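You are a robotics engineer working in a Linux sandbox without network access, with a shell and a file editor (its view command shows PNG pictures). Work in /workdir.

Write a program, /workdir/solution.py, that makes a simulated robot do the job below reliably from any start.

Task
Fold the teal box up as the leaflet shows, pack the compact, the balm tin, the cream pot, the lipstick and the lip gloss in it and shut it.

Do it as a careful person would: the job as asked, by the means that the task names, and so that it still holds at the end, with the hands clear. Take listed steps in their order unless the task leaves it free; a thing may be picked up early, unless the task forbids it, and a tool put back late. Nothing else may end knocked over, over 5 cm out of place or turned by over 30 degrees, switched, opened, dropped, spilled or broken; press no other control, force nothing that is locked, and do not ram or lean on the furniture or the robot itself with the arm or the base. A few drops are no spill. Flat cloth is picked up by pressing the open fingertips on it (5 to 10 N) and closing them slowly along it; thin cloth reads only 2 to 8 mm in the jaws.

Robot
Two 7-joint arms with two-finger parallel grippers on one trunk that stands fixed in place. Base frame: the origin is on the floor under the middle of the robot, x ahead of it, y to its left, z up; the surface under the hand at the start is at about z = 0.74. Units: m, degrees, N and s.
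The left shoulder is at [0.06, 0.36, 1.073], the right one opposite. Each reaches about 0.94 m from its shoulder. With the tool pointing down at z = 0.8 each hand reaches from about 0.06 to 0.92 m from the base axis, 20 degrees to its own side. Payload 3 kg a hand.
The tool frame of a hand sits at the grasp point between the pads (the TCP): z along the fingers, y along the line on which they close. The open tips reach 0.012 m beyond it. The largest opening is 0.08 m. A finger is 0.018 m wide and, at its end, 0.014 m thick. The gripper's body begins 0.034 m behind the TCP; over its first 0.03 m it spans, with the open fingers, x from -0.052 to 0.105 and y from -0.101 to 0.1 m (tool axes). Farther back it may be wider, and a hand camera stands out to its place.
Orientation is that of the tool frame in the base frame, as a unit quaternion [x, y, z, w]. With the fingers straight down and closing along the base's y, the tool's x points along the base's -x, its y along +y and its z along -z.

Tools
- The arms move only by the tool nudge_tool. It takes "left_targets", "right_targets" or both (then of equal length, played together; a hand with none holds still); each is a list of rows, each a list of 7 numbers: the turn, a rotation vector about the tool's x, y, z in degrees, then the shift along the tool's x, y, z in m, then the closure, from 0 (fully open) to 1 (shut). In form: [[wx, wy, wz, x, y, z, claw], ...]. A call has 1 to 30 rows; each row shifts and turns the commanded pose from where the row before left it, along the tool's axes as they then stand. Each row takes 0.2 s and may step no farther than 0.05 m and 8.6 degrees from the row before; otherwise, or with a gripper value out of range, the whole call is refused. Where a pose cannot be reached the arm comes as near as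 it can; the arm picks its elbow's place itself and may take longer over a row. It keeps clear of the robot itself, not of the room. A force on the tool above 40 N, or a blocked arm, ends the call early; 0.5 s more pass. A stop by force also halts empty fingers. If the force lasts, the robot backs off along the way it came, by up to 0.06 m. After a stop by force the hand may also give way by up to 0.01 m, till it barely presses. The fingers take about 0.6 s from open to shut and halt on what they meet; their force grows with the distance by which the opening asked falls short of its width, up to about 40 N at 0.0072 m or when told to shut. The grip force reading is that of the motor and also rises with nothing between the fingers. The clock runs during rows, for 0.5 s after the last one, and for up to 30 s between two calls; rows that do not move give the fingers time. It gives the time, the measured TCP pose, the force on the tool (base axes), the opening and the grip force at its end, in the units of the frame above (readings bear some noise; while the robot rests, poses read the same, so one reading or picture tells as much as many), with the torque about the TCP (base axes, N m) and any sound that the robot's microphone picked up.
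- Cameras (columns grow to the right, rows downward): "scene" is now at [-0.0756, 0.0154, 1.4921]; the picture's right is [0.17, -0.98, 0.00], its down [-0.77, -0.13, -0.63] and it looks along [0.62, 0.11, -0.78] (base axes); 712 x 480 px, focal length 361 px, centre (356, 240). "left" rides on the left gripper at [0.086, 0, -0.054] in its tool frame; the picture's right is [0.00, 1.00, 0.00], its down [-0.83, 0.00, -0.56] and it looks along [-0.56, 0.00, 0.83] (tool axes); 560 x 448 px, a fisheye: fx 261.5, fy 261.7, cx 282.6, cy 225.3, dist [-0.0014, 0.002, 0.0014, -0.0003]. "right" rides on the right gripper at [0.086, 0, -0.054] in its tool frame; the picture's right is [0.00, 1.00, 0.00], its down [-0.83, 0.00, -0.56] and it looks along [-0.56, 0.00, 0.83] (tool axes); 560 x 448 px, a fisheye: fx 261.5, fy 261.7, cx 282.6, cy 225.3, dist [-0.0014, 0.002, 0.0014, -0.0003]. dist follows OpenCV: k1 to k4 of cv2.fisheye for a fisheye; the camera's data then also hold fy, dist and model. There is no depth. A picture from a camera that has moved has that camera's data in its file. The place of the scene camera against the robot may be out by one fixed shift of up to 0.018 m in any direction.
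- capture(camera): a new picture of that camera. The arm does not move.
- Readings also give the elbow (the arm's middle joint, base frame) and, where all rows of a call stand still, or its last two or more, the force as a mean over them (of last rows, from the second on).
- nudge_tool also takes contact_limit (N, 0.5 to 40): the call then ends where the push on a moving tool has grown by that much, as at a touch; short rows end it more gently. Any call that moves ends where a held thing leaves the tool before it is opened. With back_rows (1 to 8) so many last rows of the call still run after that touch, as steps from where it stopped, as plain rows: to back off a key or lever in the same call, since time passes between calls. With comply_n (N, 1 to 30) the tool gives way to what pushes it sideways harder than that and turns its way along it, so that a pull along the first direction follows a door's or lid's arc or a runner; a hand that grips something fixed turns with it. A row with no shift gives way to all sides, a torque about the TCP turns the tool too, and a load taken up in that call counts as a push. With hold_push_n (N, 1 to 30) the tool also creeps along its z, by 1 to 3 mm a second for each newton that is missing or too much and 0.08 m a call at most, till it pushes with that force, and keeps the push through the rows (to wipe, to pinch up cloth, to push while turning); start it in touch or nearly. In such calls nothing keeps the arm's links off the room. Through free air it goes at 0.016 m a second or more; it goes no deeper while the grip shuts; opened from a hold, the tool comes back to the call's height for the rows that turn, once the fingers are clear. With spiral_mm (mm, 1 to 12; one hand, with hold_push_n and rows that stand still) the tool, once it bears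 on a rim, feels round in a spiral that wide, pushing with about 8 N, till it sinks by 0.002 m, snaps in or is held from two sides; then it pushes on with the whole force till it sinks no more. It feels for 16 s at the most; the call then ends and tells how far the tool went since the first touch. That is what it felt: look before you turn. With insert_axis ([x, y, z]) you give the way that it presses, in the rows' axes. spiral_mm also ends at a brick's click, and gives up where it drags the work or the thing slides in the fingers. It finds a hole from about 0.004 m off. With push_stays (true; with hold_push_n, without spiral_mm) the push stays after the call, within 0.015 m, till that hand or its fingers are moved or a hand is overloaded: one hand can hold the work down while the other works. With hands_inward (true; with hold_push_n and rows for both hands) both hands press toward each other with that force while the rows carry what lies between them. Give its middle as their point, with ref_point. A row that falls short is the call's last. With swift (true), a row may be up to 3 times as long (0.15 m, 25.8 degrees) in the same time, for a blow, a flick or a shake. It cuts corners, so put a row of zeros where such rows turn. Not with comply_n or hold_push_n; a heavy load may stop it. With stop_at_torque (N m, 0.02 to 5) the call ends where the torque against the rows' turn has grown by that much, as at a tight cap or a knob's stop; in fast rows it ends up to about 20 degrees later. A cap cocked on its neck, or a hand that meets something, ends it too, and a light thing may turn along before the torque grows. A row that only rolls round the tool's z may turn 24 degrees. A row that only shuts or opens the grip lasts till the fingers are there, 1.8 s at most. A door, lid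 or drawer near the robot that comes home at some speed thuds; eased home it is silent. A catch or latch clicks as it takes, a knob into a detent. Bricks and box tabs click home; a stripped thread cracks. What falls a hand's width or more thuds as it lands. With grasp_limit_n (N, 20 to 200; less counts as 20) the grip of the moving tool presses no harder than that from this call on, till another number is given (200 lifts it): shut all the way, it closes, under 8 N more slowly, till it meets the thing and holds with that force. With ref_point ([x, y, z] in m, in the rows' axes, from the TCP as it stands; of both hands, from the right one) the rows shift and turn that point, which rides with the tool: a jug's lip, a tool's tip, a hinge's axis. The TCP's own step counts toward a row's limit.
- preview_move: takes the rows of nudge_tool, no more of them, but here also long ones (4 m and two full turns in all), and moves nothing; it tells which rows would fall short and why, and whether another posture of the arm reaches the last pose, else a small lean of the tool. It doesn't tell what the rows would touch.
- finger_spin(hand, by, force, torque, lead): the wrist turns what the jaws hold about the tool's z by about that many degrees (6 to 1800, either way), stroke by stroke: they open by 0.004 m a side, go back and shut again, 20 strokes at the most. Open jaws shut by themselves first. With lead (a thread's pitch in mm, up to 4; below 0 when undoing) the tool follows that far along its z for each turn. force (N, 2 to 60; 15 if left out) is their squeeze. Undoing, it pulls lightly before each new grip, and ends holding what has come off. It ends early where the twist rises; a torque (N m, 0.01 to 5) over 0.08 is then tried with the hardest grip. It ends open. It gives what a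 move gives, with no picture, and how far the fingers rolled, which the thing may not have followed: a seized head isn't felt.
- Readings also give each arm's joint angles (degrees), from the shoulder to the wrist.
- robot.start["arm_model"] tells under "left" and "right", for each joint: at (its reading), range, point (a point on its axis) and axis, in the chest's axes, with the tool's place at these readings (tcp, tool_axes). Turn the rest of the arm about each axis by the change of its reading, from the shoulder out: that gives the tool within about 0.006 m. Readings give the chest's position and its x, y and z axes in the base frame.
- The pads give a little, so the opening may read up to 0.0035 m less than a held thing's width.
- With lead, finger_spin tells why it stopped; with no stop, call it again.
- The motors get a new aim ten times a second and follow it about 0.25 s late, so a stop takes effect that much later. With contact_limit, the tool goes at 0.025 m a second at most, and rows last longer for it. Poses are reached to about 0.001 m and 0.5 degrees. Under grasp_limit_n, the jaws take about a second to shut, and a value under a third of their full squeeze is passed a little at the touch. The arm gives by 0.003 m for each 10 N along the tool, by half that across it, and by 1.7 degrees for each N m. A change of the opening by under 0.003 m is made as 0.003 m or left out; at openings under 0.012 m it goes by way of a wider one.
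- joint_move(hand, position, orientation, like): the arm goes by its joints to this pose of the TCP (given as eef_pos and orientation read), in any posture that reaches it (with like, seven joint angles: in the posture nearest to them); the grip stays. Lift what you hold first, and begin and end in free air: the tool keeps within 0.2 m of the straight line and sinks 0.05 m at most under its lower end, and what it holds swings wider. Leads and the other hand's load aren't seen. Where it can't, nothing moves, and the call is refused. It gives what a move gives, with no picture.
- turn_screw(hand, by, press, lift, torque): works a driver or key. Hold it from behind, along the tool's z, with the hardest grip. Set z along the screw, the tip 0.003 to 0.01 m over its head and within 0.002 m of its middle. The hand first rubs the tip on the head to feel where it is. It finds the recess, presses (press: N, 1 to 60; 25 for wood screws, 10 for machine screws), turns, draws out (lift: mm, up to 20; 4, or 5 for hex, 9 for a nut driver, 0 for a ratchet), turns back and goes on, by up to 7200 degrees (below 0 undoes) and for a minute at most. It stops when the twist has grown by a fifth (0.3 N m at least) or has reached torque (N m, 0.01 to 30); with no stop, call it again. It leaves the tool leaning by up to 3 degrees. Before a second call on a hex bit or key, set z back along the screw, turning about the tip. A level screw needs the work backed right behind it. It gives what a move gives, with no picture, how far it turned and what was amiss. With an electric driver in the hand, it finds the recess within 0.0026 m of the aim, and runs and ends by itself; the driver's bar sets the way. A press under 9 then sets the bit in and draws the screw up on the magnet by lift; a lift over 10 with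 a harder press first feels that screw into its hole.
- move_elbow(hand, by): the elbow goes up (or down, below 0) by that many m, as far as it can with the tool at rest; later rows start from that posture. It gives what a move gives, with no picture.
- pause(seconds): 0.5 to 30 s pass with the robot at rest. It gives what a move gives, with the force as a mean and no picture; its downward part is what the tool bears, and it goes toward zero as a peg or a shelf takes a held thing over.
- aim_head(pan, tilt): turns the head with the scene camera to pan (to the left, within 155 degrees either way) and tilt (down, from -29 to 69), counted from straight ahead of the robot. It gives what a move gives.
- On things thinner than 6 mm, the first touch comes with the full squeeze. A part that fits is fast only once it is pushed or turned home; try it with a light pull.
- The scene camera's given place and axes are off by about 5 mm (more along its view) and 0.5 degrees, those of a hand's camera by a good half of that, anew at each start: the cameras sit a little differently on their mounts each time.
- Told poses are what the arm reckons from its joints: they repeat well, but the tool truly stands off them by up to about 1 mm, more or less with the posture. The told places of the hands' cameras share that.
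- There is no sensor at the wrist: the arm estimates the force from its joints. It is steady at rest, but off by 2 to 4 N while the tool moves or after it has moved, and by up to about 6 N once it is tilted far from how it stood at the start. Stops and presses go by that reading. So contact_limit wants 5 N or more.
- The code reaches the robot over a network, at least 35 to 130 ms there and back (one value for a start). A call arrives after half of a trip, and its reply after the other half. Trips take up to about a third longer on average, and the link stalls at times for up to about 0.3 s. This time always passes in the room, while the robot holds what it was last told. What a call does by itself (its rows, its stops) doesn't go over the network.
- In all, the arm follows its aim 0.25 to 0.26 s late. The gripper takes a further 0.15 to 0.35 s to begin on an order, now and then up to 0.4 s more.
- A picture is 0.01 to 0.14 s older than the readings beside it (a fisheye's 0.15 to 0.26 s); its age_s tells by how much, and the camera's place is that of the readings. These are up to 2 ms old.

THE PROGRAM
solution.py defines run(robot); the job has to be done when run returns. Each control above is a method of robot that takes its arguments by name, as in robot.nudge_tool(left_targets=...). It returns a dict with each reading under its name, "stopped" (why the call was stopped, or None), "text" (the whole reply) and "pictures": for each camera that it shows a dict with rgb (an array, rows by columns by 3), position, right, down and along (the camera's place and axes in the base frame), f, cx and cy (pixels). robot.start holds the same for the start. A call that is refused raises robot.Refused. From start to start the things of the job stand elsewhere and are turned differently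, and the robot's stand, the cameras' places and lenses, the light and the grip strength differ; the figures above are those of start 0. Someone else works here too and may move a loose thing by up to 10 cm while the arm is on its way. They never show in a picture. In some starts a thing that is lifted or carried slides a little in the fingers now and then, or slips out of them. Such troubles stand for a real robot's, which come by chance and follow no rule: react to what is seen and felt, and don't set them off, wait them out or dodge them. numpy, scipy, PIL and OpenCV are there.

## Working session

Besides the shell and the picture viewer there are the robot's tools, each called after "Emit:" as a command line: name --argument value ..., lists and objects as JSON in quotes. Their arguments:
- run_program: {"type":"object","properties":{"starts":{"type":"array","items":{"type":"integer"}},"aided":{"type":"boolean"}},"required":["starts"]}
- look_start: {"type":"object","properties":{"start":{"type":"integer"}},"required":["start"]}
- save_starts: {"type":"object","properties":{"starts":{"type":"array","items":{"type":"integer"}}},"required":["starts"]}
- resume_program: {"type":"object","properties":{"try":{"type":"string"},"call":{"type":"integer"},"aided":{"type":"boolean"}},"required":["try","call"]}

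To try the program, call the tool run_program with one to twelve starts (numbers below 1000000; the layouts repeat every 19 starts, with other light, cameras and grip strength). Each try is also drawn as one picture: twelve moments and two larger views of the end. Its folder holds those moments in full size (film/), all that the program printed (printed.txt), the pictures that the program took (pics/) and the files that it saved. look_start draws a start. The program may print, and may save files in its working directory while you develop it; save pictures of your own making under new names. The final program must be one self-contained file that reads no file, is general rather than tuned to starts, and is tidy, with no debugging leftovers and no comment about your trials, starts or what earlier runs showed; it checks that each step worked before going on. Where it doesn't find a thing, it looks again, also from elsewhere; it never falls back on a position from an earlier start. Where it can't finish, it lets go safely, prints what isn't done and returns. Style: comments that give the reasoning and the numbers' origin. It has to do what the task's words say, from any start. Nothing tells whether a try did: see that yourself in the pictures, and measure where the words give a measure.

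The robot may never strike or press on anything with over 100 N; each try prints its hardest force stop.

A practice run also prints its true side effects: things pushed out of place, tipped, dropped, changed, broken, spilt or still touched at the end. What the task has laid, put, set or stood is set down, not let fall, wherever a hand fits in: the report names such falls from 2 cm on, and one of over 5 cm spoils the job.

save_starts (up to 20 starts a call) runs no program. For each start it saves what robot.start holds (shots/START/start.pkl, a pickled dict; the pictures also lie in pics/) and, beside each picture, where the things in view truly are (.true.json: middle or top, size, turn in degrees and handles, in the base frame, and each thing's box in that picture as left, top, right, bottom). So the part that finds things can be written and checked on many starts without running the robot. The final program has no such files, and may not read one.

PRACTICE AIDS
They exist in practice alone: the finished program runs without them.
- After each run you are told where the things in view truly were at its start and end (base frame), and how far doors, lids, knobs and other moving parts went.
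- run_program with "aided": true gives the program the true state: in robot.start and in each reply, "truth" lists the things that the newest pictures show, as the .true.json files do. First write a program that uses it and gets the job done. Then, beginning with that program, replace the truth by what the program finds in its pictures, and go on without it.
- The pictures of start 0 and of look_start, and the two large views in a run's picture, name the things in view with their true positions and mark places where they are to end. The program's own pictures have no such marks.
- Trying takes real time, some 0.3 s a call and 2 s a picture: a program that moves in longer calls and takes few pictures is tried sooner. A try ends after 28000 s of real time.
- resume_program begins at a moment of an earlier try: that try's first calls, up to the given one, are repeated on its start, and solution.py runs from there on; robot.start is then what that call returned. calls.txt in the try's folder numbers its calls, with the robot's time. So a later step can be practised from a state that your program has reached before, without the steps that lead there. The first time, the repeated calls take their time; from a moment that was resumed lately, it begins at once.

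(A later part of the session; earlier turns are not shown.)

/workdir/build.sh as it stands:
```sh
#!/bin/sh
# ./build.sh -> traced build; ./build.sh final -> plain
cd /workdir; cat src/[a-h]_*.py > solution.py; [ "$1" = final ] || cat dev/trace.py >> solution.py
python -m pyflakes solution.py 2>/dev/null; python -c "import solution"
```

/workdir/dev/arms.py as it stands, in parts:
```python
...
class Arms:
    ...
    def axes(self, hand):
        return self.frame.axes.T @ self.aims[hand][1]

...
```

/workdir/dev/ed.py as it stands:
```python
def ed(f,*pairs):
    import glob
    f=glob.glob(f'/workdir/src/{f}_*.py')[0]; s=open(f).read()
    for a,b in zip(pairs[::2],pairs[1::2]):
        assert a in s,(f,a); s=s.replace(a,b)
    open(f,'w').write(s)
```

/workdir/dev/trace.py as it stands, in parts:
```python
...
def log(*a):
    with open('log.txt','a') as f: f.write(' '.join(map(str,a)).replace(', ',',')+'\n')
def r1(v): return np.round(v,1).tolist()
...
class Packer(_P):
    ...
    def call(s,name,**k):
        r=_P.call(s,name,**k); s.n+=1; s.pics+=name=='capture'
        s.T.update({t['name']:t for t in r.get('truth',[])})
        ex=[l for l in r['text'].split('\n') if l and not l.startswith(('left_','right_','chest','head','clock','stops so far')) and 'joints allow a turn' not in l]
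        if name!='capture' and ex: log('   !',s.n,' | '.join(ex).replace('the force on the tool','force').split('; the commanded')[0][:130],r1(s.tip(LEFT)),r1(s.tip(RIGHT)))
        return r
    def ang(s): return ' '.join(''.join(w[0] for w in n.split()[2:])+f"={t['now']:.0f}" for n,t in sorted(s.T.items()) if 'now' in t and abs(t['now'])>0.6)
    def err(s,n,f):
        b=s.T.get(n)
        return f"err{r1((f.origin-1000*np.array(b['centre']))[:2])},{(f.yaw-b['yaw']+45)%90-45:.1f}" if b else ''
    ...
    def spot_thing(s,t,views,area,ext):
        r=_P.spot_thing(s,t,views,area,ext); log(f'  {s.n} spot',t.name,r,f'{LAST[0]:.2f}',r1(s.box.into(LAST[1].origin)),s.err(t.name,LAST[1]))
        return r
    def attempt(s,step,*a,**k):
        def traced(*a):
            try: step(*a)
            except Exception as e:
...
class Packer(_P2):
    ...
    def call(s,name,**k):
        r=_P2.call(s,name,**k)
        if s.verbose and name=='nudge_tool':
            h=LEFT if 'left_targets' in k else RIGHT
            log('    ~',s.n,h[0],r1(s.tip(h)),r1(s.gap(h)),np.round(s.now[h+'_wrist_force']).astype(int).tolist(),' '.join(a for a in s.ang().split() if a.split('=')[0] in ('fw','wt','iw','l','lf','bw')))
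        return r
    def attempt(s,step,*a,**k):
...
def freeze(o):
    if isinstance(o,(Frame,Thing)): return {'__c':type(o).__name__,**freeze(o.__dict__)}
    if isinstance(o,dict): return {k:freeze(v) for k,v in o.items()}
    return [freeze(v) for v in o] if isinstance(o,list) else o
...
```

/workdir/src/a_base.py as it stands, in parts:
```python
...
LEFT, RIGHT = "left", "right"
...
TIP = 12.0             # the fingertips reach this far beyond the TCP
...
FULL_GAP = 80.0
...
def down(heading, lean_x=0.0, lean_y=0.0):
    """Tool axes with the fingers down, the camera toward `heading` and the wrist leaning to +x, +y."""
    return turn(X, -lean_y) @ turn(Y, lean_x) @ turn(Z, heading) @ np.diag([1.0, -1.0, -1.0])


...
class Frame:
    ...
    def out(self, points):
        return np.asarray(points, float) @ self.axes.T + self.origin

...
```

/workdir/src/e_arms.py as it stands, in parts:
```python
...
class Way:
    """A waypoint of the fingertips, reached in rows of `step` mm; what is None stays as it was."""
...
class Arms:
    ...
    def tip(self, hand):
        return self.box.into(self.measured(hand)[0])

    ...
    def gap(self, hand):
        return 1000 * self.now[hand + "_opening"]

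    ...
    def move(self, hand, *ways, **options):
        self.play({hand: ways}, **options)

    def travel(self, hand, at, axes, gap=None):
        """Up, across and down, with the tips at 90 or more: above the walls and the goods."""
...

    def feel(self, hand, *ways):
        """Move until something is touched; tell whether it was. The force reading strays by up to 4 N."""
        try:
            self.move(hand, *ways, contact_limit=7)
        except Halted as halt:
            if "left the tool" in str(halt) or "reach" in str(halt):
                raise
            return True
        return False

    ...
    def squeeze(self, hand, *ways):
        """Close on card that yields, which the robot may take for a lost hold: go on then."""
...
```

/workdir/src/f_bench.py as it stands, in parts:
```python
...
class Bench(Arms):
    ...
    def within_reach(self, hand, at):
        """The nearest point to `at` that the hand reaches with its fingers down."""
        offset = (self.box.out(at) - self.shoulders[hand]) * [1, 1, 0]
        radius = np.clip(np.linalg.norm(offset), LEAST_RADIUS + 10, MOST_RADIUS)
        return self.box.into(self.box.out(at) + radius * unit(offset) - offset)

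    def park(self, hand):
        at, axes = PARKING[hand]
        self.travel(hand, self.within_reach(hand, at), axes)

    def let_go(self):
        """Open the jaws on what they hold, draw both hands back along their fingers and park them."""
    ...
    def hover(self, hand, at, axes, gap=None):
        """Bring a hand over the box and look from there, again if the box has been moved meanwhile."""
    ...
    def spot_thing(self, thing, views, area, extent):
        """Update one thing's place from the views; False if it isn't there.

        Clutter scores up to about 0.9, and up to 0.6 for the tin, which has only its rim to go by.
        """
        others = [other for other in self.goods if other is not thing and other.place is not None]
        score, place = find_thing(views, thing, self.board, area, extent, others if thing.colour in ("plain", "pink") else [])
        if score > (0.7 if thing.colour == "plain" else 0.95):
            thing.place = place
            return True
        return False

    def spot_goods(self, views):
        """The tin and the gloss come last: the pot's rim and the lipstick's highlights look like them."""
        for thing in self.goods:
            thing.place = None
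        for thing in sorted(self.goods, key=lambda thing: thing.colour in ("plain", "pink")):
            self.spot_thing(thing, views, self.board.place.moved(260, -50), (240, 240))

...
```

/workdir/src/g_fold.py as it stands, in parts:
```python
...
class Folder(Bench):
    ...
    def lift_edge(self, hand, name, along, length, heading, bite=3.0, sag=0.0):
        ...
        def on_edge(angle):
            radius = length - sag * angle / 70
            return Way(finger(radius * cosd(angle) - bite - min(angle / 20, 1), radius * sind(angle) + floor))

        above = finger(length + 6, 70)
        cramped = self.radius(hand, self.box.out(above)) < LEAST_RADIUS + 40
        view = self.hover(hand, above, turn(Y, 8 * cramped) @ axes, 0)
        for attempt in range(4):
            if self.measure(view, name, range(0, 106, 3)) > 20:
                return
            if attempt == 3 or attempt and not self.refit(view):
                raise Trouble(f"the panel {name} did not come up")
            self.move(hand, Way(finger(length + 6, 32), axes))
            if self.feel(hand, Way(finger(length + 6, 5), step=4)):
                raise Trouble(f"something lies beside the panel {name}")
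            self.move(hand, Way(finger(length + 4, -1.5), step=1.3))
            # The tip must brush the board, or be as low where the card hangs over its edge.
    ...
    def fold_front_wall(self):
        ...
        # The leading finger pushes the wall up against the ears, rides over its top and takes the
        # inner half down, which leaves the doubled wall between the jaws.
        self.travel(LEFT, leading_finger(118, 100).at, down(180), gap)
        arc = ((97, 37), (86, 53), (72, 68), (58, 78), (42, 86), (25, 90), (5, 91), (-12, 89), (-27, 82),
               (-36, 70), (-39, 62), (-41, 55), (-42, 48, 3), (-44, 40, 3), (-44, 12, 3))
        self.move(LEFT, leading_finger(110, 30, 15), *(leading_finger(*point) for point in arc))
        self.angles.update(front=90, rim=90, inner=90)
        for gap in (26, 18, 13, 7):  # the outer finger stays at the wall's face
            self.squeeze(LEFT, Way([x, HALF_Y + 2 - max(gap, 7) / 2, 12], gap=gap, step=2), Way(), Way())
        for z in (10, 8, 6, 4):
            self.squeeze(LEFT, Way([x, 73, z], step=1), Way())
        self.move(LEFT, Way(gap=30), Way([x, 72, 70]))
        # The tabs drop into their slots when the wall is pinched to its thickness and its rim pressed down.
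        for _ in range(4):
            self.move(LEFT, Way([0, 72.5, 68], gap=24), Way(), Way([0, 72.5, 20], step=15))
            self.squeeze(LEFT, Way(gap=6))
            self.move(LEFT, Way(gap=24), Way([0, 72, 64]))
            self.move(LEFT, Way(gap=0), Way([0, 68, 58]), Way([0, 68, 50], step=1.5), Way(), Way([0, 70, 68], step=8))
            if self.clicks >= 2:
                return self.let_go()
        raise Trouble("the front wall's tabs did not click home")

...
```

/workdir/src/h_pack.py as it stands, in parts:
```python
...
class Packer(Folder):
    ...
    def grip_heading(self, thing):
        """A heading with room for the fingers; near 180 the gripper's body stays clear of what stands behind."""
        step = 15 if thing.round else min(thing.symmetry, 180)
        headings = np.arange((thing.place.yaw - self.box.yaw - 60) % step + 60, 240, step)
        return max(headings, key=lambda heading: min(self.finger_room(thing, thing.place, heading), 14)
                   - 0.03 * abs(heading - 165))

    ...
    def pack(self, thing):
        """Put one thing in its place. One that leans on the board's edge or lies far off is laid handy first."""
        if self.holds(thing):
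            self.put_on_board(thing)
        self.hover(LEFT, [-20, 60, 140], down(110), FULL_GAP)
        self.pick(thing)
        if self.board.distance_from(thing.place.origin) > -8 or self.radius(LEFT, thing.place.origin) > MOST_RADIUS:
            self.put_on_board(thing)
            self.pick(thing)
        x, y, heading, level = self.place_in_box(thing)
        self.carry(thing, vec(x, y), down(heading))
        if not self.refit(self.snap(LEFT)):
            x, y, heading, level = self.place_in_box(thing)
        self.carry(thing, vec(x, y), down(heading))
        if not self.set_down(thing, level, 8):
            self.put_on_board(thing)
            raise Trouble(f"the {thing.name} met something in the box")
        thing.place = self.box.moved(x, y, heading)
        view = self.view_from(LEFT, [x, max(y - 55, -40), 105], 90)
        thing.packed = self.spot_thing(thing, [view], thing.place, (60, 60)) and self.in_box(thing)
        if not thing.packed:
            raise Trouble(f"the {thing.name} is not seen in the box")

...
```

```bash
cd /workdir && python - <<'E'
exec(open('dev/ed.py').read())
ed('e','''    def feel(self, hand, *ways):''','''    def settle(self, hand):
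        """Give the arm its plain posture again, with the tool where it is, in free air.

        Close to the shoulder, joints 1 and 3 lie in line and drift against each other,
        which would swing the elbow toward the other arm when the hand next reaches out.
        """
        (tip, axes), joints = self.aims[hand], np.array(self.now[hand + "_joint angles"])
        drift = joints[2] - 8  # 8 degrees leave the elbow a little outward
        self.call("joint_move", hand=hand, position=((tip - TIP * axes[:, 2]) / 1000).tolist(),
                  orientation=Rotation.from_matrix(axes).as_quat().tolist(),
                  like=(joints + [drift, 0, -drift, 0, -joints[4], 0, 0]).tolist())

    def feel(self, hand, *ways):''')
ed('f','''        self.travel(hand, self.within_reach(hand, at), axes)
''','''        self.travel(hand, self.within_reach(hand, at), axes)
        self.settle(hand)
''',
'''        Clutter scores up to about 0.9, and up to 0.6 for the tin, which has only its rim to go by.
''','''        Clutter scores up to about 0.9; less for the tin, which has only its rim to go by,
        and more for the compact, as there are other dark corners.
''',
'''others if thing.colour in ("plain", "pink") else [])
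        if score > (0.7 if thing.colour == "plain" else 0.95):''','''others)
        if score > {"plain": 0.7, "dark": 1.15}.get(thing.colour, 0.95):''',
'''"""The tin and the gloss come last: the pot's rim and the lipstick's highlights look like them."""''',
'''"""The pot and the lipstick come first, since parts of them look like the other three."""''',
'''thing.colour in ("plain", "pink")):''','''thing.colour not in ("gold", "red")):''')
ed('h','''        step = 15 if thing.round else min(thing.symmetry, 180)''','''        step = 15 if thing.round else 90 if thing.length == thing.width else 180''',
'''        self.hover(LEFT, [-20, 60, 140], down(110), FULL_GAP)
''','''        self.hover(LEFT, [-20, 60, 140], down(110), FULL_GAP)
        self.settle(LEFT)
''')
ed('g','''range(0, 106, 3)) > 20:''','''range(0, 106, 3)) > 20 - 2 * sag:''',
'''        for z in (10, 8, 6, 4):
            self.squeeze(LEFT, Way([x, 73, z], step=1), Way())
        self.move(LEFT, Way(gap=30), Way([x, 72, 70]))
        # The tabs drop into their slots when the wall is pinched to its thickness and its rim pressed down.
        for _ in range(4):
            self.move(LEFT, Way([0, 72.5, 68], gap=24), Way(), Way([0, 72.5, 20], step=15))
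            self.squeeze(LEFT, Way(gap=6))
            self.move(LEFT, Way(gap=24), Way([0, 72, 64]))
            self.move(LEFT, Way(gap=0), Way([0, 68, 58]), Way([0, 68, 50], step=1.5), Way(), Way([0, 70, 68], step=8))
            if self.clicks >= 2:
                return self.let_go()
''','''        # The tabs drop into their slots when the wall is pinched to its thickness and the palm,
        # 46 above the tips, presses on its rim. Rocking the wall a little helps a tab that has missed.
        for y, z in product((73, 71, 75, 73), (10, 8, 6, 4, 2)):
            self.squeeze(LEFT, Way([x, y, z], step=1), Way())
            if self.clicks >= 2:
                self.move(LEFT, Way([x, 73, 9], step=2), Way(gap=30), Way([x, 72, 70]))
                return self.let_go()
''','''HALF_Y + 2 - max(gap, 7) / 2''','''HALF_Y + 2 - gap / 2''')
s=open('dev/trace.py').read()
s=s.replace('''s.err(t.name,LAST[1]))
''','''s.err(t.name,LAST[1]))
        b=s.T.get(t.name)
        if not r or b and np.linalg.norm((LAST[1].origin-1000*np.array(b['centre']))[:2])>4:
            pickle.dump(([(v.picture,v.mount,v.clear>0) for v in views],freeze([t,s.board,area,s.goods]),ext,b),open(f'spot{s.n}_{t.name[-3:]}.pkl','wb'))
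''')
s=s.replace('''        if s.verbose and name=='nudge_tool':
            h=LEFT if 'left_targets' in k else RIGHT
            log('    ~',s.n,h[0],r1(s.tip(h)),r1(s.gap(h)),np.round(s.now[h+'_wrist_force']).astype(int).tolist(),' '.join(a for a in s.ang().split() if a.split('=')[0] in ('fw','wt','iw','l','lf','bw')))
''','''        if name in('nudge_tool','joint_move'):
            h=k.get('hand') or (LEFT if 'left_targets' in k else RIGHT); A=s.ang().split()
            log('    ~',s.n,h[0],r1(s.tip(h)),r1(s.gap(h)),np.round(s.now[h+'_wrist_force']).astype(int).tolist(),'q',*np.round(s.now[h+'_joint angles'][:3]).astype(int),' '.join(a for a in A if a not in getattr(s,'A',[]))); s.A=A
''')
open('dev/trace.py','w').write(s)
E
./build.sh
```

```text
(no output)
```

Emit:
run_program --starts '[2,5,6,7,12,13,0,17]' --aided true

```text
start 2: the program ran to its end; ended at 1087 s after 538 calls; force stops 1, the hardest at 40 N; side effects: none; picture: runs/042_start2/film.png
truly, at the start (base frame, m): teal box middle [0.438, -0.194, 0.749], turned -180.0 degrees; compact middle [0.607, 0.061, 0.756], turned -42.0 degrees; teal box inside top [0.438, -0.195, 0.75], turned -180.0 degrees; balm tin middle [0.588, 0.212, 0.757], turned -53.0 degrees; cream pot middle [0.34, 0.065, 0.76], turned 15.0 degrees; lipstick middle [0.398, 0.132, 0.758], turned 103.0 degrees; lip gloss middle [0.261, 0.067, 0.757], turned 90.0 degrees; teal box left side middle [0.565, -0.194, 0.749], turned to 0.0 degrees (shut 90.0, open 0.0); teal box left back ear middle [0.565, -0.294, 0.749], turned to 0.0 degrees (shut 90.0, open 0.0); flat box leaflet middle [0.802, -0.098, 0.873], turned -82.0 degrees; teal box left front ear middle [0.565, -0.092, 0.749], turned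 to -0.0 degrees (shut 90.0, open 0.0); teal box left lid wing middle [0.556, -0.395, 0.749], turned to 0.0 degrees (shut 90.0, open 0.0); teal box back wall middle [0.438, -0.295, 0.749], turned to -0.0 degrees (shut 90.0, open 0.0); kit board middle [0.43, -0.205, 0.744], turned -90.0 degrees; teal box front wall middle [0.438, -0.093, 0.749], turned to -0.0 degrees (shut 90.0, open 0.0); teal box wall top middle [0.438, -0.065, 0.749], turned to 0.0 degrees (shut 90.0, open 0.0)
truly, at the end (base frame, m): cream pot middle [0.401, -0.156, 0.762], turned -59.0 degrees; teal box wall top middle [0.443, -0.121, 0.801], turned to 88.7 degrees (shut 90.0, open 0.0); teal box front wall middle [0.443, -0.119, 0.775], turned to 89.5 degrees (shut 90.0, open 0.0); teal box right front ear middle [0.371, -0.123, 0.775], turned to 89.6 degrees (shut 90.0, open 0.0); teal box lid flap middle [0.443, -0.128, 0.781], turned to 88.4 degrees (shut 90.0, open 0.0); teal box lid middle [0.444, -0.2, 0.802], turned to 91.3 degrees (shut 90.0, open 0.0); teal box back wall middle [0.445, -0.27, 0.775], turned to 87.7 degrees (shut 90.0, open 0.0); teal box right lid wing middle [0.351, -0.197, 0.783], turned to 101.7 degrees (shut 90.0, open 0.0); teal box right side middle [0.343, -0.195, 0.775], turned to 89.3 degrees (shut 90.0, open 0.0); kit board middle [0.431, -0.206, 0.744], turned -90.0 degrees; teal box left side middle [0.545, -0.192, 0.775], turned to 89.2 degrees (shut 90.0, open 0.0); flat box leaflet middle [0.802, -0.098, 0.873], turned -82.0 degrees
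truly, parts that move: teal box left side turns from 90 (shut) to 0 (open) degrees: 0 at the start, 0 to 149.2 on the way, 89.2 at the end; teal box left back ear turns from 90 (shut) to 0 (open) degrees: 0 at the start, -27.7 to 142.4 on the way, 89.5 at the end; teal box left front ear turns from 90 (shut) to 0 (open) degrees: -0 at the start, -27.7 to 142.5 on the way, 89.6 at the end; teal box left lid wing turns from 90 (shut) to 0 (open) degrees: 0 at the start, 0 to 170.9 on the way, 100.9 at the end; teal box back wall turns from 90 (shut) to 0 (open) degrees: -0 at the start, -0.5 to 90.5 on the way, 87.7 at the end; teal box front wall turns from 90 (shut) to 0 (open) degrees: -0 at the start, -0 to 90.5 on the way, 89.5 at the end; teal box wall top turns from 90 (shut) to 0 (open) degrees: 0 at the start, -0.1 to 102.1 on the way, 88.7 at the end; teal box lid flap turns from 90 (shut) to 0 (open) degrees: 0 at the start, 0 to 102.6 on the way, 88.4 at the end
Mishap: stopped in row 4 (right hand): the force on the tool passed its limit at 40 N (the readings are from after the stop); the commanded pose is now the measured one.

start 5: the program ran to its end; ended at 548 s after 271 calls; force stops 0; side effects: none; picture: runs/042_start5/film.png
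truly, at the start (base frame, m): teal box middle [0.391, -0.217, 0.749], turned -178.0 degrees; compact middle [0.508, 0.03, 0.757], turned -12.0 degrees; teal box inside top [0.391, -0.218, 0.75], turned -178.0 degrees; balm tin middle [0.376, 0.055, 0.757], turned 154.0 degrees; cream pot middle [0.461, 0.179, 0.76], turned 104.0 degrees; lipstick middle [0.615, 0.192, 0.755], turned -66.0 degrees; lip gloss middle [0.302, 0.18, 0.757], turned 71.0 degrees; teal t-shirt middle [0.747, 0.318, 0.784], its own corners (two of the hem, then the upper outer ends) [[0.653, 0.31, 0.744], [0.757, 0.337, 0.742], [0.666, 0.189, 0.752], [0.678, 0.378, 0.741]], the middle of its top edge [0.857, 0.286, 0.744], 12% lying open; teal box left back ear middle [0.522, -0.311, 0.749], turned to 0.0 degrees (shut 90.0, open 0.0); teal box left side middle [0.518, -0.211, 0.749], turned to 0.0 degrees (shut 90.0, open 0.0); flat box leaflet middle [0.777, -0.137, 0.873], turned -75.0 degrees; teal box left lid wing middle [0.517, -0.413, 0.749], turned to 0.0 degrees (shut 90.0, open 0.0); kit board middle [0.43, -0.205, 0.744], turned -90.0 degrees; teal box left front ear middle [0.513, -0.11, 0.749], turned to -0.0 degrees (shut 90.0, open 0.0); teal box back wall middle [0.395, -0.317, 0.749], turned to -0.0 degrees (shut 90.0, open 0.0); teal box lid middle [0.399, -0.414, 0.749], turned to 0.0 degrees (shut 90.0, open 0.0)
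truly, at the end (base frame, m): teal box middle [0.387, -0.04, 0.761], turned 164.0 degrees; compact middle [0.509, 0.029, 0.757], turned -12.0 degrees; teal box inside top [0.387, -0.041, 0.762], turned 164.0 degrees; balm tin middle [0.377, 0.054, 0.757], turned 154.0 degrees; cream pot middle [0.462, 0.178, 0.76], turned 104.0 degrees; lipstick middle [0.618, 0.192, 0.755], turned -69.0 degrees; lip gloss middle [0.303, 0.179, 0.757], turned 71.0 degrees; teal box wall top middle [0.406, 0.024, 0.821], turned to 73.5 degrees (shut 90.0, open 0.0); teal box inner wall middle [0.406, 0.024, 0.796], turned to 105.2 degrees (shut 90.0, open 0.0); teal box front wall middle [0.408, 0.029, 0.795], turned to 89.6 degrees (shut 90.0, open 0.0); teal box left side middle [0.484, -0.071, 0.787], turned to 88.5 degrees (shut 90.0, open 0.0); teal box right side middle [0.29, -0.014, 0.787], turned to 90.0 degrees (shut 90.0, open 0.0); teal box right back ear middle [0.295, -0.094, 0.779], turned to 84.0 degrees (shut 90.0, open 0.0); teal box left back ear middle [0.442, -0.156, 0.778], turned to 36.7 degrees (shut 90.0, open 0.0); teal box back wall middle [0.359, -0.136, 0.752], turned to 2.5 degrees (shut 90.0, open 0.0); kit board middle [0.431, -0.206, 0.744], turned -90.0 degrees
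truly, parts that move: teal box left back ear turns from 90 (shut) to 0 (open) degrees: 0 at the start, -27.1 to 142.1 on the way, 36.7 at the end; teal box left side turns from 90 (shut) to 0 (open) degrees: 0 at the start, 0 to 148.7 on the way, 88.5 at the end; teal box left lid wing turns from 90 (shut) to 0 (open) degrees: 0 at the start, -1.3 to 0.3 on the way, 0.3 at the end; teal box left front ear turns from 90 (shut) to 0 (open) degrees: -0 at the start, -27.1 to 142.3 on the way, 89.7 at the end; teal box back wall turns from 90 (shut) to 0 (open) degrees: -0 at the start, -3.2 to 2.5 on the way, 2.5 at the end; teal box lid turns from 90 (shut) to 0 (open) degrees: 0 at the start, -0.1 to 0.8 on the way, 0.2 at the end; teal box lid flap turns from 90 (shut) to 0 (open) degrees: 0 at the start, 0 to 1.2 on the way, 1.2 at the end; teal box right lid wing turns from 90 (shut) to 0 (open) degrees: 0 at the start, 0 to 0.1 on the way, 0.1 at the end
Mishap: the front wall's tabs did not click home.
Mishap: the box does not look as it should.
Mishap: the box does not look as it should.
Not done: locking the front wall, folding the far wing, folding the near wing, folding the tuck, raising the back wall, packing the compact, packing the balm tin, packing the cream pot, packing the lipstick, packing the lip gloss, shutting the lid.

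start 6: the program ran to its end; ended at 911 s after 583 calls; force stops 0; side effects: none; picture: runs/042_start6/film.png
truly, at the start (base frame, m): teal box middle [0.638, -0.144, 0.749], turned -180.0 degrees; compact middle [0.734, 0.107, 0.757], turned -66.0 degrees; teal box inside top [0.638, -0.145, 0.75], turned -180.0 degrees; balm tin middle [0.85, 0.175, 0.749], turned -155.0 degrees; cream pot middle [0.644, 0.188, 0.76], turned -36.0 degrees; lipstick middle [0.771, 0.266, 0.758], turned 73.0 degrees; lip gloss middle [0.509, 0.221, 0.757], turned 168.0 degrees; kit board middle [0.63, -0.155, 0.744], turned -90.0 degrees; teal box back wall middle [0.638, -0.244, 0.749], turned to -0.0 degrees (shut 90.0, open 0.0); teal box left side middle [0.765, -0.144, 0.749], turned to 0.0 degrees (shut 90.0, open 0.0); teal box front wall middle [0.638, -0.043, 0.749], turned to -0.0 degrees (shut 90.0, open 0.0); teal box wall top middle [0.638, -0.014, 0.749], turned to -0.0 degrees (shut 90.0, open 0.0); teal box left back ear middle [0.765, -0.243, 0.749], turned to 0.0 degrees (shut 90.0, open 0.0); teal box right side middle [0.511, -0.144, 0.749], turned to 0.0 degrees (shut 90.0, open 0.0); teal box left front ear middle [0.765, -0.042, 0.749], turned to -0.0 degrees (shut 90.0, open 0.0); teal box inner wall middle [0.638, 0.013, 0.749], turned to -0.0 degrees (shut 90.0, open 0.0)
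truly, at the end (base frame, m): teal box middle [0.6, -0.114, 0.749], turned -179.0 degrees; compact middle [0.638, -0.082, 0.759], turned -175.0 degrees; teal box inside top [0.6, -0.115, 0.75], turned -179.0 degrees; balm tin middle [0.85, 0.175, 0.749], turned -155.0 degrees; cream pot middle [0.645, 0.188, 0.76], turned -36.0 degrees; lipstick middle [0.772, 0.266, 0.758], turned 73.0 degrees; lip gloss middle [0.51, 0.221, 0.757], turned 168.0 degrees; teal box lid flap middle [0.603, -0.351, 0.879], turned to 53.5 degrees (shut 90.0, open 0.0); teal box left lid wing middle [0.696, -0.282, 0.836], turned to 101.2 degrees (shut 90.0, open 0.0); teal box lid middle [0.602, -0.29, 0.818], turned to -1.0 degrees (shut 90.0, open 0.0); teal box wall top middle [0.6, -0.041, 0.801], turned to 88.3 degrees (shut 90.0, open 0.0); teal box right lid wing middle [0.509, -0.283, 0.836], turned to 101.9 degrees (shut 90.0, open 0.0); teal box front wall middle [0.6, -0.039, 0.775], turned to 89.5 degrees (shut 90.0, open 0.0); teal box inner wall middle [0.6, -0.044, 0.776], turned to 90.9 degrees (shut 90.0, open 0.0); teal box back wall middle [0.601, -0.21, 0.764], turned to 34.4 degrees (shut 90.0, open 0.0); teal box left back ear middle [0.675, -0.187, 0.775], turned to 85.5 degrees (shut 90.0, open 0.0)
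truly, parts that move: teal box back wall turns from 90 (shut) to 0 (open) degrees: -0 at the start, -0.9 to 34.5 on the way, 34.4 at the end; teal box left side turns from 90 (shut) to 0 (open) degrees: 0 at the start, 0 to 147.3 on the way, 89.2 at the end; teal box front wall turns from 90 (shut) to 0 (open) degrees: -0 at the start, -0 to 90.5 on the way, 89.5 at the end; teal box wall top turns from 90 (shut) to 0 (open) degrees: -0 at the start, -0.1 to 102.2 on the way, 88.3 at the end; teal box left back ear turns from 90 (shut) to 0 (open) degrees: 0 at the start, -23.3 to 142.4 on the way, 85.5 at the end; teal box right side turns from 90 (shut) to 0 (open) degrees: 0 at the start, 0 to 146.9 on the way, 89.2 at the end; teal box left front ear turns from 90 (shut) to 0 (open) degrees: -0 at the start, -23.3 to 141.9 on the way, 89.6 at the end; teal box inner wall turns from 90 (shut) to 0 (open) degrees: -0 at the start, -0 to 104.4 on the way, 90.9 at the end
Mishap: the balm tin was not seen in the same place twice.
Mishap: the balm tin was not seen in the same place twice.
Mishap: the balm tin was not seen in the same place twice.
Mishap: the balm tin was not seen in the same place twice.
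Mishap: the balm tin was not seen in the same place twice.
Mishap: the balm tin was not seen in the same place twice.
Not done: packing the balm tin, packing the cream pot, packing the lipstick, packing the lip gloss, shutting the lid.

start 7: the program ran to its end; ended at 1074 s after 518 calls; force stops 1, the hardest at 40 N; side effects: none; picture: runs/042_start7/film.png
truly, at the start (base frame, m): teal box middle [0.438, -0.144, 0.749], turned -180.0 degrees; compact middle [0.555, 0.26, 0.757], turned 81.0 degrees; teal box inside top [0.438, -0.145, 0.75], turned -180.0 degrees; balm tin middle [0.426, 0.213, 0.757], turned 107.0 degrees; cream pot middle [0.592, 0.106, 0.76], turned -16.0 degrees; lipstick middle [0.411, 0.092, 0.758], turned 139.0 degrees; lip gloss middle [0.31, 0.171, 0.757], turned 138.0 degrees; flat box leaflet middle [0.749, -0.144, 0.873], turned -87.0 degrees; teal box left side middle [0.565, -0.144, 0.749], turned to 0.0 degrees (shut 90.0, open 0.0); teal box left front ear middle [0.565, -0.042, 0.749], turned to -0.0 degrees (shut 90.0, open 0.0); teal box left back ear middle [0.565, -0.244, 0.749], turned to 0.0 degrees (shut 90.0, open 0.0); teal box front wall middle [0.438, -0.043, 0.749], turned to -0.0 degrees (shut 90.0, open 0.0); kit board middle [0.43, -0.155, 0.744], turned -90.0 degrees; teal box inner wall middle [0.438, 0.013, 0.749], turned to -0.0 degrees (shut 90.0, open 0.0); teal box wall top middle [0.438, -0.015, 0.749], turned to -0.0 degrees (shut 90.0, open 0.0); teal box back wall middle [0.438, -0.244, 0.749], turned to -0.0 degrees (shut 90.0, open 0.0)
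truly, at the end (base frame, m): teal box wall top middle [0.439, -0.07, 0.801], turned to 87.9 degrees (shut 90.0, open 0.0); teal box front wall middle [0.439, -0.067, 0.775], turned to 89.5 degrees (shut 90.0, open 0.0); teal box right front ear middle [0.367, -0.07, 0.775], turned to 89.6 degrees (shut 90.0, open 0.0); teal box lid flap middle [0.439, -0.076, 0.779], turned to 87.8 degrees (shut 90.0, open 0.0); teal box lid middle [0.439, -0.148, 0.801], turned to 92.0 degrees (shut 90.0, open 0.0); teal box back wall middle [0.44, -0.218, 0.775], turned to 87.7 degrees (shut 90.0, open 0.0); teal box right lid wing middle [0.346, -0.145, 0.781], turned to 101.3 degrees (shut 90.0, open 0.0); teal box right side middle [0.338, -0.143, 0.775], turned to 89.3 degrees (shut 90.0, open 0.0); teal box left side middle [0.541, -0.142, 0.775], turned to 89.2 degrees (shut 90.0, open 0.0); kit board middle [0.431, -0.156, 0.744], turned -90.0 degrees; flat box leaflet middle [0.749, -0.144, 0.873], turned -87.0 degrees
truly, parts that move: teal box left side turns from 90 (shut) to 0 (open) degrees: 0 at the start, 0 to 148.4 on the way, 89.2 at the end; teal box left front ear turns from 90 (shut) to 0 (open) degrees: -0 at the start, -26.4 to 142.3 on the way, 89.6 at the end; teal box left back ear turns from 90 (shut) to 0 (open) degrees: 0 at the start, -26.3 to 142.5 on the way, 89.5 at the end; teal box front wall turns from 90 (shut) to 0 (open) degrees: -0 at the start, -0 to 90.5 on the way, 89.5 at the end; teal box inner wall turns from 90 (shut) to 0 (open) degrees: -0 at the start, -0 to 101.1 on the way, 91.3 at the end; teal box wall top turns from 90 (shut) to 0 (open) degrees: -0 at the start, -0.1 to 102.3 on the way, 87.9 at the end; teal box back wall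 turns from 90 (shut) to 0 (open) degrees: -0 at the start, -0.8 to 90.5 on the way, 87.7 at the end; teal box lid flap turns from 90 (shut) to 0 (open) degrees: 0 at the start, 0 to 101.3 on the way, 87.8 at the end
Mishap: stopped in row 6 (right hand): the force on the tool passed its limit at 40 N (the readings are from after the stop); the commanded pose is now the measured one.

start 12: the program ran to its end; ended at 974 s after 476 calls; force stops 0; side effects: none; picture: runs/042_start12/film.png
truly, at the start (base frame, m): teal box middle [0.538, -0.244, 0.749], turned -180.0 degrees; compact middle [0.623, 0.133, 0.757], turned 87.0 degrees; teal box inside top [0.538, -0.245, 0.75], turned -180.0 degrees; balm tin middle [0.55, 0.166, 0.757], turned 77.0 degrees; cream pot middle [0.524, -0.017, 0.76], turned 100.0 degrees; lipstick middle [0.51, 0.073, 0.758], turned 180.0 degrees; lip gloss middle [0.371, 0.067, 0.757], turned 104.0 degrees; teal box left side middle [0.665, -0.244, 0.749], turned to 0.0 degrees (shut 90.0, open 0.0); teal box left back ear middle [0.665, -0.344, 0.749], turned to 0.0 degrees (shut 90.0, open 0.0); flat box leaflet middle [0.851, -0.202, 0.873], turned -86.0 degrees; kit board middle [0.53, -0.255, 0.744], turned -90.0 degrees; teal box left front ear middle [0.665, -0.142, 0.749], turned to -0.0 degrees (shut 90.0, open 0.0); teal box back wall middle [0.538, -0.344, 0.749], turned to -0.0 degrees (shut 90.0, open 0.0); teal box front wall middle [0.538, -0.143, 0.749], turned to -0.0 degrees (shut 90.0, open 0.0); teal box wall top middle [0.538, -0.114, 0.749], turned to -0.0 degrees (shut 90.0, open 0.0); teal box inner wall middle [0.538, -0.087, 0.749], turned to -0.0 degrees (shut 90.0, open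 0.0)
truly, at the end (base frame, m): cream pot middle [0.464, -0.169, 0.762], turned 26.0 degrees; teal box wall top middle [0.507, -0.133, 0.801], turned to 87.8 degrees (shut 90.0, open 0.0); teal box front wall middle [0.507, -0.13, 0.775], turned to 89.5 degrees (shut 90.0, open 0.0); teal box right front ear middle [0.435, -0.134, 0.775], turned to 89.6 degrees (shut 90.0, open 0.0); teal box lid flap middle [0.507, -0.139, 0.781], turned to 88.4 degrees (shut 90.0, open 0.0); teal box lid middle [0.509, -0.211, 0.802], turned to 91.3 degrees (shut 90.0, open 0.0); teal box back wall middle [0.51, -0.281, 0.775], turned to 87.7 degrees (shut 90.0, open 0.0); teal box right lid wing middle [0.415, -0.209, 0.782], turned to 101.2 degrees (shut 90.0, open 0.0); teal box right side middle [0.407, -0.207, 0.775], turned to 89.3 degrees (shut 90.0, open 0.0); teal box left side middle [0.61, -0.203, 0.775], turned to 89.3 degrees (shut 90.0, open 0.0); kit board middle [0.531, -0.256, 0.744], turned -90.0 degrees; flat box leaflet middle [0.851, -0.202, 0.873], turned -86.0 degrees
truly, parts that move: teal box left side turns from 90 (shut) to 0 (open) degrees: 0 at the start, 0 to 148.2 on the way, 89.3 at the end; teal box left back ear turns from 90 (shut) to 0 (open) degrees: 0 at the start, -25.6 to 142.6 on the way, 89.5 at the end; teal box left front ear turns from 90 (shut) to 0 (open) degrees: -0 at the start, -25.6 to 141.9 on the way, 89.6 at the end; teal box back wall turns from 90 (shut) to 0 (open) degrees: -0 at the start, -1.7 to 90.5 on the way, 87.7 at the end; teal box front wall turns from 90 (shut) to 0 (open) degrees: -0 at the start, -0 to 90.5 on the way, 89.5 at the end; teal box wall top turns from 90 (shut) to 0 (open) degrees: -0 at the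 start, -0.1 to 102.2 on the way, 87.8 at the end; teal box inner wall turns from 90 (shut) to 0 (open) degrees: -0 at the start, -0 to 105.3 on the way, 91.4 at the end; teal box left lid wing turns from 90 (shut) to 0 (open) degrees: 0 at the start, 0 to 170.2 on the way, 100.9 at the end

start 13: the program ran to its end; ended at 1078 s after 550 calls; force stops 0; side effects: none; picture: runs/042_start13/film.png
truly, at the start (base frame, m): teal box middle [0.507, -0.12, 0.749], turned -169.0 degrees; compact middle [0.537, 0.218, 0.757], turned 107.0 degrees; teal box inside top [0.507, -0.121, 0.75], turned -169.0 degrees; balm tin middle [0.69, 0.311, 0.757], turned 51.0 degrees; cream pot middle [0.598, 0.32, 0.76], turned 176.0 degrees; lipstick middle [0.676, 0.2, 0.758], turned -90.0 degrees; lip gloss middle [0.395, 0.245, 0.757], turned -4.0 degrees; teal box front wall middle [0.487, -0.021, 0.749], turned to -0.0 degrees (shut 90.0, open 0.0); teal box wall top middle [0.482, 0.007, 0.749], turned to -0.0 degrees (shut 90.0, open 0.0); kit board middle [0.53, -0.105, 0.744], turned -90.0 degrees; teal box inner wall middle [0.476, 0.034, 0.749], turned to 0.0 degrees (shut 90.0, open 0.0); teal box right front ear middle [0.363, -0.045, 0.749], turned to -0.0 degrees (shut 90.0, open 0.0); teal box right side middle [0.382, -0.145, 0.749], turned to 0.0 degrees (shut 90.0, open 0.0); teal box left front ear middle [0.611, 0.004, 0.749], turned to -0.0 degrees (shut 90.0, open 0.0); teal box left side middle [0.631, -0.095, 0.749], turned to 0.0 degrees (shut 90.0, open 0.0); teal box back wall middle [0.526, -0.219, 0.749], turned to -0.0 degrees (shut 90.0, open 0.0)
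truly, at the end (base frame, m): teal box wall top middle [0.521, -0.044, 0.801], turned to 88.1 degrees (shut 90.0, open 0.0); teal box front wall middle [0.521, -0.042, 0.775], turned to 89.5 degrees (shut 90.0, open 0.0); teal box right front ear middle [0.449, -0.044, 0.775], turned to 89.6 degrees (shut 90.0, open 0.0); teal box inner wall middle [0.521, -0.047, 0.776], turned to 91.1 degrees (shut 90.0, open 0.0); teal box lid flap middle [0.521, -0.05, 0.778], turned to 87.3 degrees (shut 90.0, open 0.0); teal box lid middle [0.521, -0.122, 0.801], turned to 92.5 degrees (shut 90.0, open 0.0); teal box back wall middle [0.521, -0.192, 0.775], turned to 87.7 degrees (shut 90.0, open 0.0); teal box right lid wing middle [0.427, -0.119, 0.781], turned to 101.3 degrees (shut 90.0, open 0.0); teal box right side middle [0.42, -0.117, 0.775], turned to 89.3 degrees (shut 90.0, open 0.0); kit board middle [0.531, -0.106, 0.744], turned -90.0 degrees; teal box left side middle [0.622, -0.116, 0.775], turned to 89.3 degrees (shut 90.0, open 0.0); flat box leaflet middle [0.862, -0.008, 0.873], turned -94.0 degrees
truly, parts that move: teal box front wall turns from 90 (shut) to 0 (open) degrees: -0 at the start, -0 to 90.5 on the way, 89.5 at the end; teal box wall top turns from 90 (shut) to 0 (open) degrees: -0 at the start, -0.1 to 102.3 on the way, 88.1 at the end; teal box inner wall turns from 90 (shut) to 0 (open) degrees: 0 at the start, 0 to 105.2 on the way, 91.1 at the end; teal box right front ear turns from 90 (shut) to 0 (open) degrees: -0 at the start, -26.1 to 142.4 on the way, 89.6 at the end; teal box right side turns from 90 (shut) to 0 (open) degrees: 0 at the start, 0 to 148.3 on the way, 89.3 at the end; teal box left front ear turns from 90 (shut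) to 0 (open) degrees: -0 at the start, -26.5 to 141.9 on the way, 89.6 at the end; teal box left side turns from 90 (shut) to 0 (open) degrees: 0 at the start, 0 to 148.5 on the way, 89.3 at the end; teal box back wall turns from 90 (shut) to 0 (open) degrees: -0 at the start, -1.6 to 90.5 on the way, 87.7 at the end
Mishap: stopped in row 11 (left hand): the held thing left the tool; the commanded pose is now the measured one.
Mishap: stopped in row 6 (left hand): the held thing left the tool; the commanded pose is now the measured one.

start 0: the program ran to its end; ended at 553 s after 280 calls; force stops 3, the hardest at 47 N; side effects: none; picture: runs/042_start0/film.png
truly, at the start (base frame, m): teal box middle [0.538, -0.044, 0.749], turned 180.0 degrees; compact middle [0.502, 0.321, 0.757], turned 148.0 degrees; teal box inside top [0.538, -0.045, 0.75], turned 180.0 degrees; balm tin middle [0.596, 0.274, 0.757], turned -25.0 degrees; cream pot middle [0.598, 0.359, 0.76], turned 39.0 degrees; lipstick middle [0.53, 0.184, 0.758], turned -98.0 degrees; lip gloss middle [0.391, 0.169, 0.757], turned 118.0 degrees; teal box left side middle [0.665, -0.044, 0.749], turned to 0.0 degrees (shut 90.0, open 0.0); kit board middle [0.53, -0.055, 0.744], turned -90.0 degrees; teal box front wall middle [0.538, 0.057, 0.749], turned to -0.0 degrees (shut 90.0, open 0.0); teal box left front ear middle [0.665, 0.058, 0.749], turned to -0.0 degrees (shut 90.0, open 0.0); teal box wall top middle [0.538, 0.085, 0.749], turned to -0.0 degrees (shut 90.0, open 0.0); teal box back wall middle [0.538, -0.145, 0.749], turned to -0.0 degrees (shut 90.0, open 0.0); teal box left back ear middle [0.665, -0.144, 0.749], turned to 0.0 degrees (shut 90.0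, open 0.0); teal box inner wall middle [0.538, 0.113, 0.749], turned to -0.0 degrees (shut 90.0, open 0.0); teal box right side middle [0.411, -0.044, 0.749], turned to 0.0 degrees (shut 90.0, open 0.0)
truly, at the end (base frame, m): teal box middle [0.53, -0.063, 0.749], turned -173.0 degrees; compact middle [0.503, 0.32, 0.757], turned 148.0 degrees; teal box inside top [0.531, -0.064, 0.75], turned -173.0 degrees; balm tin middle [0.597, 0.273, 0.757], turned -25.0 degrees; cream pot middle [0.599, 0.358, 0.76], turned 39.0 degrees; lipstick middle [0.531, 0.183, 0.758], turned -98.0 degrees; lip gloss middle [0.392, 0.168, 0.757], turned 118.0 degrees; teal box lid flap middle [0.568, -0.352, 0.749], turned to 0.0 degrees (shut 90.0, open 0.0); teal box left lid wing middle [0.649, -0.251, 0.769], turned to 102.0 degrees (shut 90.0, open 0.0); teal box wall top middle [0.521, 0.009, 0.801], turned to 88.3 degrees (shut 90.0, open 0.0); teal box lid middle [0.556, -0.259, 0.749], turned to -0.0 degrees (shut 90.0, open 0.0); teal box front wall middle [0.521, 0.011, 0.775], turned to 89.5 degrees (shut 90.0, open 0.0); teal box inner wall middle [0.522, 0.006, 0.776], turned to 90.9 degrees (shut 90.0, open 0.0); teal box right lid wing middle [0.439, -0.278, 0.749], turned to 0.2 degrees (shut 90.0, open 0.0); teal box back wall middle [0.543, -0.163, 0.749], turned to -0.0 degrees (shut 90.0, open 0.0); teal box right side middle [0.43, -0.076, 0.775], turned to 89.7 degrees (shut 90.0, open 0.0)
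truly, parts that move: teal box left side turns from 90 (shut) to 0 (open) degrees: 0 at the start, 0 to 147.4 on the way, 89.8 at the end; teal box front wall turns from 90 (shut) to 0 (open) degrees: -0 at the start, -1.1 to 90.5 on the way, 89.5 at the end; teal box left front ear turns from 90 (shut) to 0 (open) degrees: -0 at the start, -23.5 to 142.4 on the way, 89.6 at the end; teal box wall top turns from 90 (shut) to 0 (open) degrees: -0 at the start, -0.1 to 102.2 on the way, 88.3 at the end; teal box back wall turns from 90 (shut) to 0 (open) degrees: -0 at the start, -0.3 to 0.3 on the way, -0 at the end; teal box left back ear turns from 90 (shut) to 0 (open) degrees: 0 at the start, -23.4 to 141.6 on the way, 83.7 at the end; teal box inner wall turns from 90 (shut) to 0 (open) degrees: -0 at the start, -0 to 102.7 on the way, 90.9 at the end; teal box right side turns from 90 (shut) to 0 (open) degrees: 0 at the start, 0 to 146.7 on the way, 89.7 at the end
Mishap: stopped in row 4 (right hand): the force on the tool passed its limit at 47 N (the readings are from after the stop); the commanded pose is now the measured one.
Mishap: stopped in row 4 (right hand): the force on the tool passed its limit at 40 N (the readings are from after the stop); the commanded pose is now the measured one.
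Mishap: stopped in row 4 (right hand): the force on the tool passed its limit at 40 N (the readings are from after the stop); the commanded pose is now the measured one.
Not done: folding the near wing, folding the tuck, raising the back wall, packing the compact, packing the balm tin, packing the cream pot, packing the lipstick, packing the lip gloss, shutting the lid.

start 17: the program ran to its end; ended at 864 s after 548 calls; force stops 0; side effects: none; picture: runs/042_start17/film.png
truly, at the start (base frame, m): teal box middle [0.638, -0.144, 0.749], turned -180.0 degrees; compact middle [0.609, 0.248, 0.757], turned 124.0 degrees; teal box inside top [0.638, -0.145, 0.75], turned -180.0 degrees; balm tin middle [0.822, 0.147, 0.754], turned 25.0 degrees; cream pot middle [0.686, 0.227, 0.76], turned -99.0 degrees; lipstick middle [0.664, 0.12, 0.758], turned 134.0 degrees; lip gloss middle [0.461, 0.124, 0.757], turned -76.0 degrees; teal box back wall middle [0.638, -0.244, 0.749], turned to -0.0 degrees (shut 90.0, open 0.0); kit board middle [0.63, -0.155, 0.744], turned -90.0 degrees; teal box lid middle [0.638, -0.341, 0.749], turned to 0.0 degrees (shut 90.0, open 0.0); teal box left back ear middle [0.765, -0.243, 0.749], turned to 0.0 degrees (shut 90.0, open 0.0); teal box right back ear middle [0.511, -0.244, 0.749], turned to 0.0 degrees (shut 90.0, open 0.0); teal box left side middle [0.765, -0.144, 0.749], turned to 0.0 degrees (shut 90.0, open 0.0); teal box left lid wing middle [0.756, -0.345, 0.749], turned to 0.0 degrees (shut 90.0, open 0.0); teal box right side middle [0.511, -0.144, 0.749], turned to 0.0 degrees (shut 90.0, open 0.0); teal box right lid wing middle [0.52, -0.345, 0.749], turned to 0.0 degrees (shut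 90.0, open 0.0)
truly, at the end (base frame, m): teal box middle [0.597, -0.115, 0.749], turned 180.0 degrees; compact middle [0.634, -0.085, 0.759], turned 94.0 degrees; teal box inside top [0.597, -0.116, 0.75], turned 180.0 degrees; balm tin middle [0.907, 0.126, 0.749], turned 39.0 degrees; cream pot middle [0.687, 0.227, 0.76], turned -99.0 degrees; lipstick middle [0.665, 0.12, 0.758], turned 134.0 degrees; lip gloss middle [0.462, 0.124, 0.757], turned -75.0 degrees; teal box lid flap middle [0.597, -0.358, 0.871], turned to 52.5 degrees (shut 90.0, open 0.0); teal box left lid wing middle [0.69, -0.288, 0.832], turned to 101.3 degrees (shut 90.0, open 0.0); teal box lid middle [0.597, -0.295, 0.813], turned to -0.6 degrees (shut 90.0, open 0.0); teal box wall top middle [0.597, -0.043, 0.801], turned to 87.8 degrees (shut 90.0, open 0.0); teal box right lid wing middle [0.504, -0.288, 0.832], turned to 102.2 degrees (shut 90.0, open 0.0); teal box front wall middle [0.597, -0.04, 0.775], turned to 89.5 degrees (shut 90.0, open 0.0); teal box inner wall middle [0.597, -0.046, 0.776], turned to 91.4 degrees (shut 90.0, open 0.0); teal box back wall middle [0.597, -0.212, 0.763], turned to 31.6 degrees (shut 90.0, open 0.0); teal box left back ear middle [0.671, -0.19, 0.775], turned to 85.0 degrees (shut 90.0, open 0.0)
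truly, parts that move: teal box back wall turns from 90 (shut) to 0 (open) degrees: -0 at the start, -3.4 to 31.6 on the way, 31.6 at the end; teal box lid turns from 90 (shut) to 0 (open) degrees: 0 at the start, -8.6 to 2.8 on the way, -0.6 at the end; teal box left back ear turns from 90 (shut) to 0 (open) degrees: 0 at the start, -24.1 to 141.5 on the way, 85 at the end; teal box right back ear turns from 90 (shut) to 0 (open) degrees: 0 at the start, -9.4 to 142.9 on the way, 85.3 at the end; teal box left side turns from 90 (shut) to 0 (open) degrees: 0 at the start, 0 to 147.6 on the way, 89.2 at the end; teal box left lid wing turns from 90 (shut) to 0 (open) degrees: 0 at the start, 0 to 172 on the way, 101.3 at the end; teal box right side turns from 90 (shut) to 0 (open) degrees: 0 at the start, 0 to 147 on the way, 89.3 at the end; teal box right lid wing turns from 90 (shut) to 0 (open) degrees: 0 at the start, 0 to 170.6 on the way, 102.2 at the end
Mishap: the balm tin was not seen in the same place twice.
Mishap: the balm tin was not seen in the same place twice.
Mishap: the balm tin was not seen in the same place twice.
Mishap: the balm tin was not seen in the same place twice.
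Mishap: the balm tin was not seen in the same place twice.
Mishap: the balm tin was not seen in the same place twice.
Not done: packing the balm tin, packing the cream pot, packing the lipstick, packing the lip gloss, shutting the lid.
```

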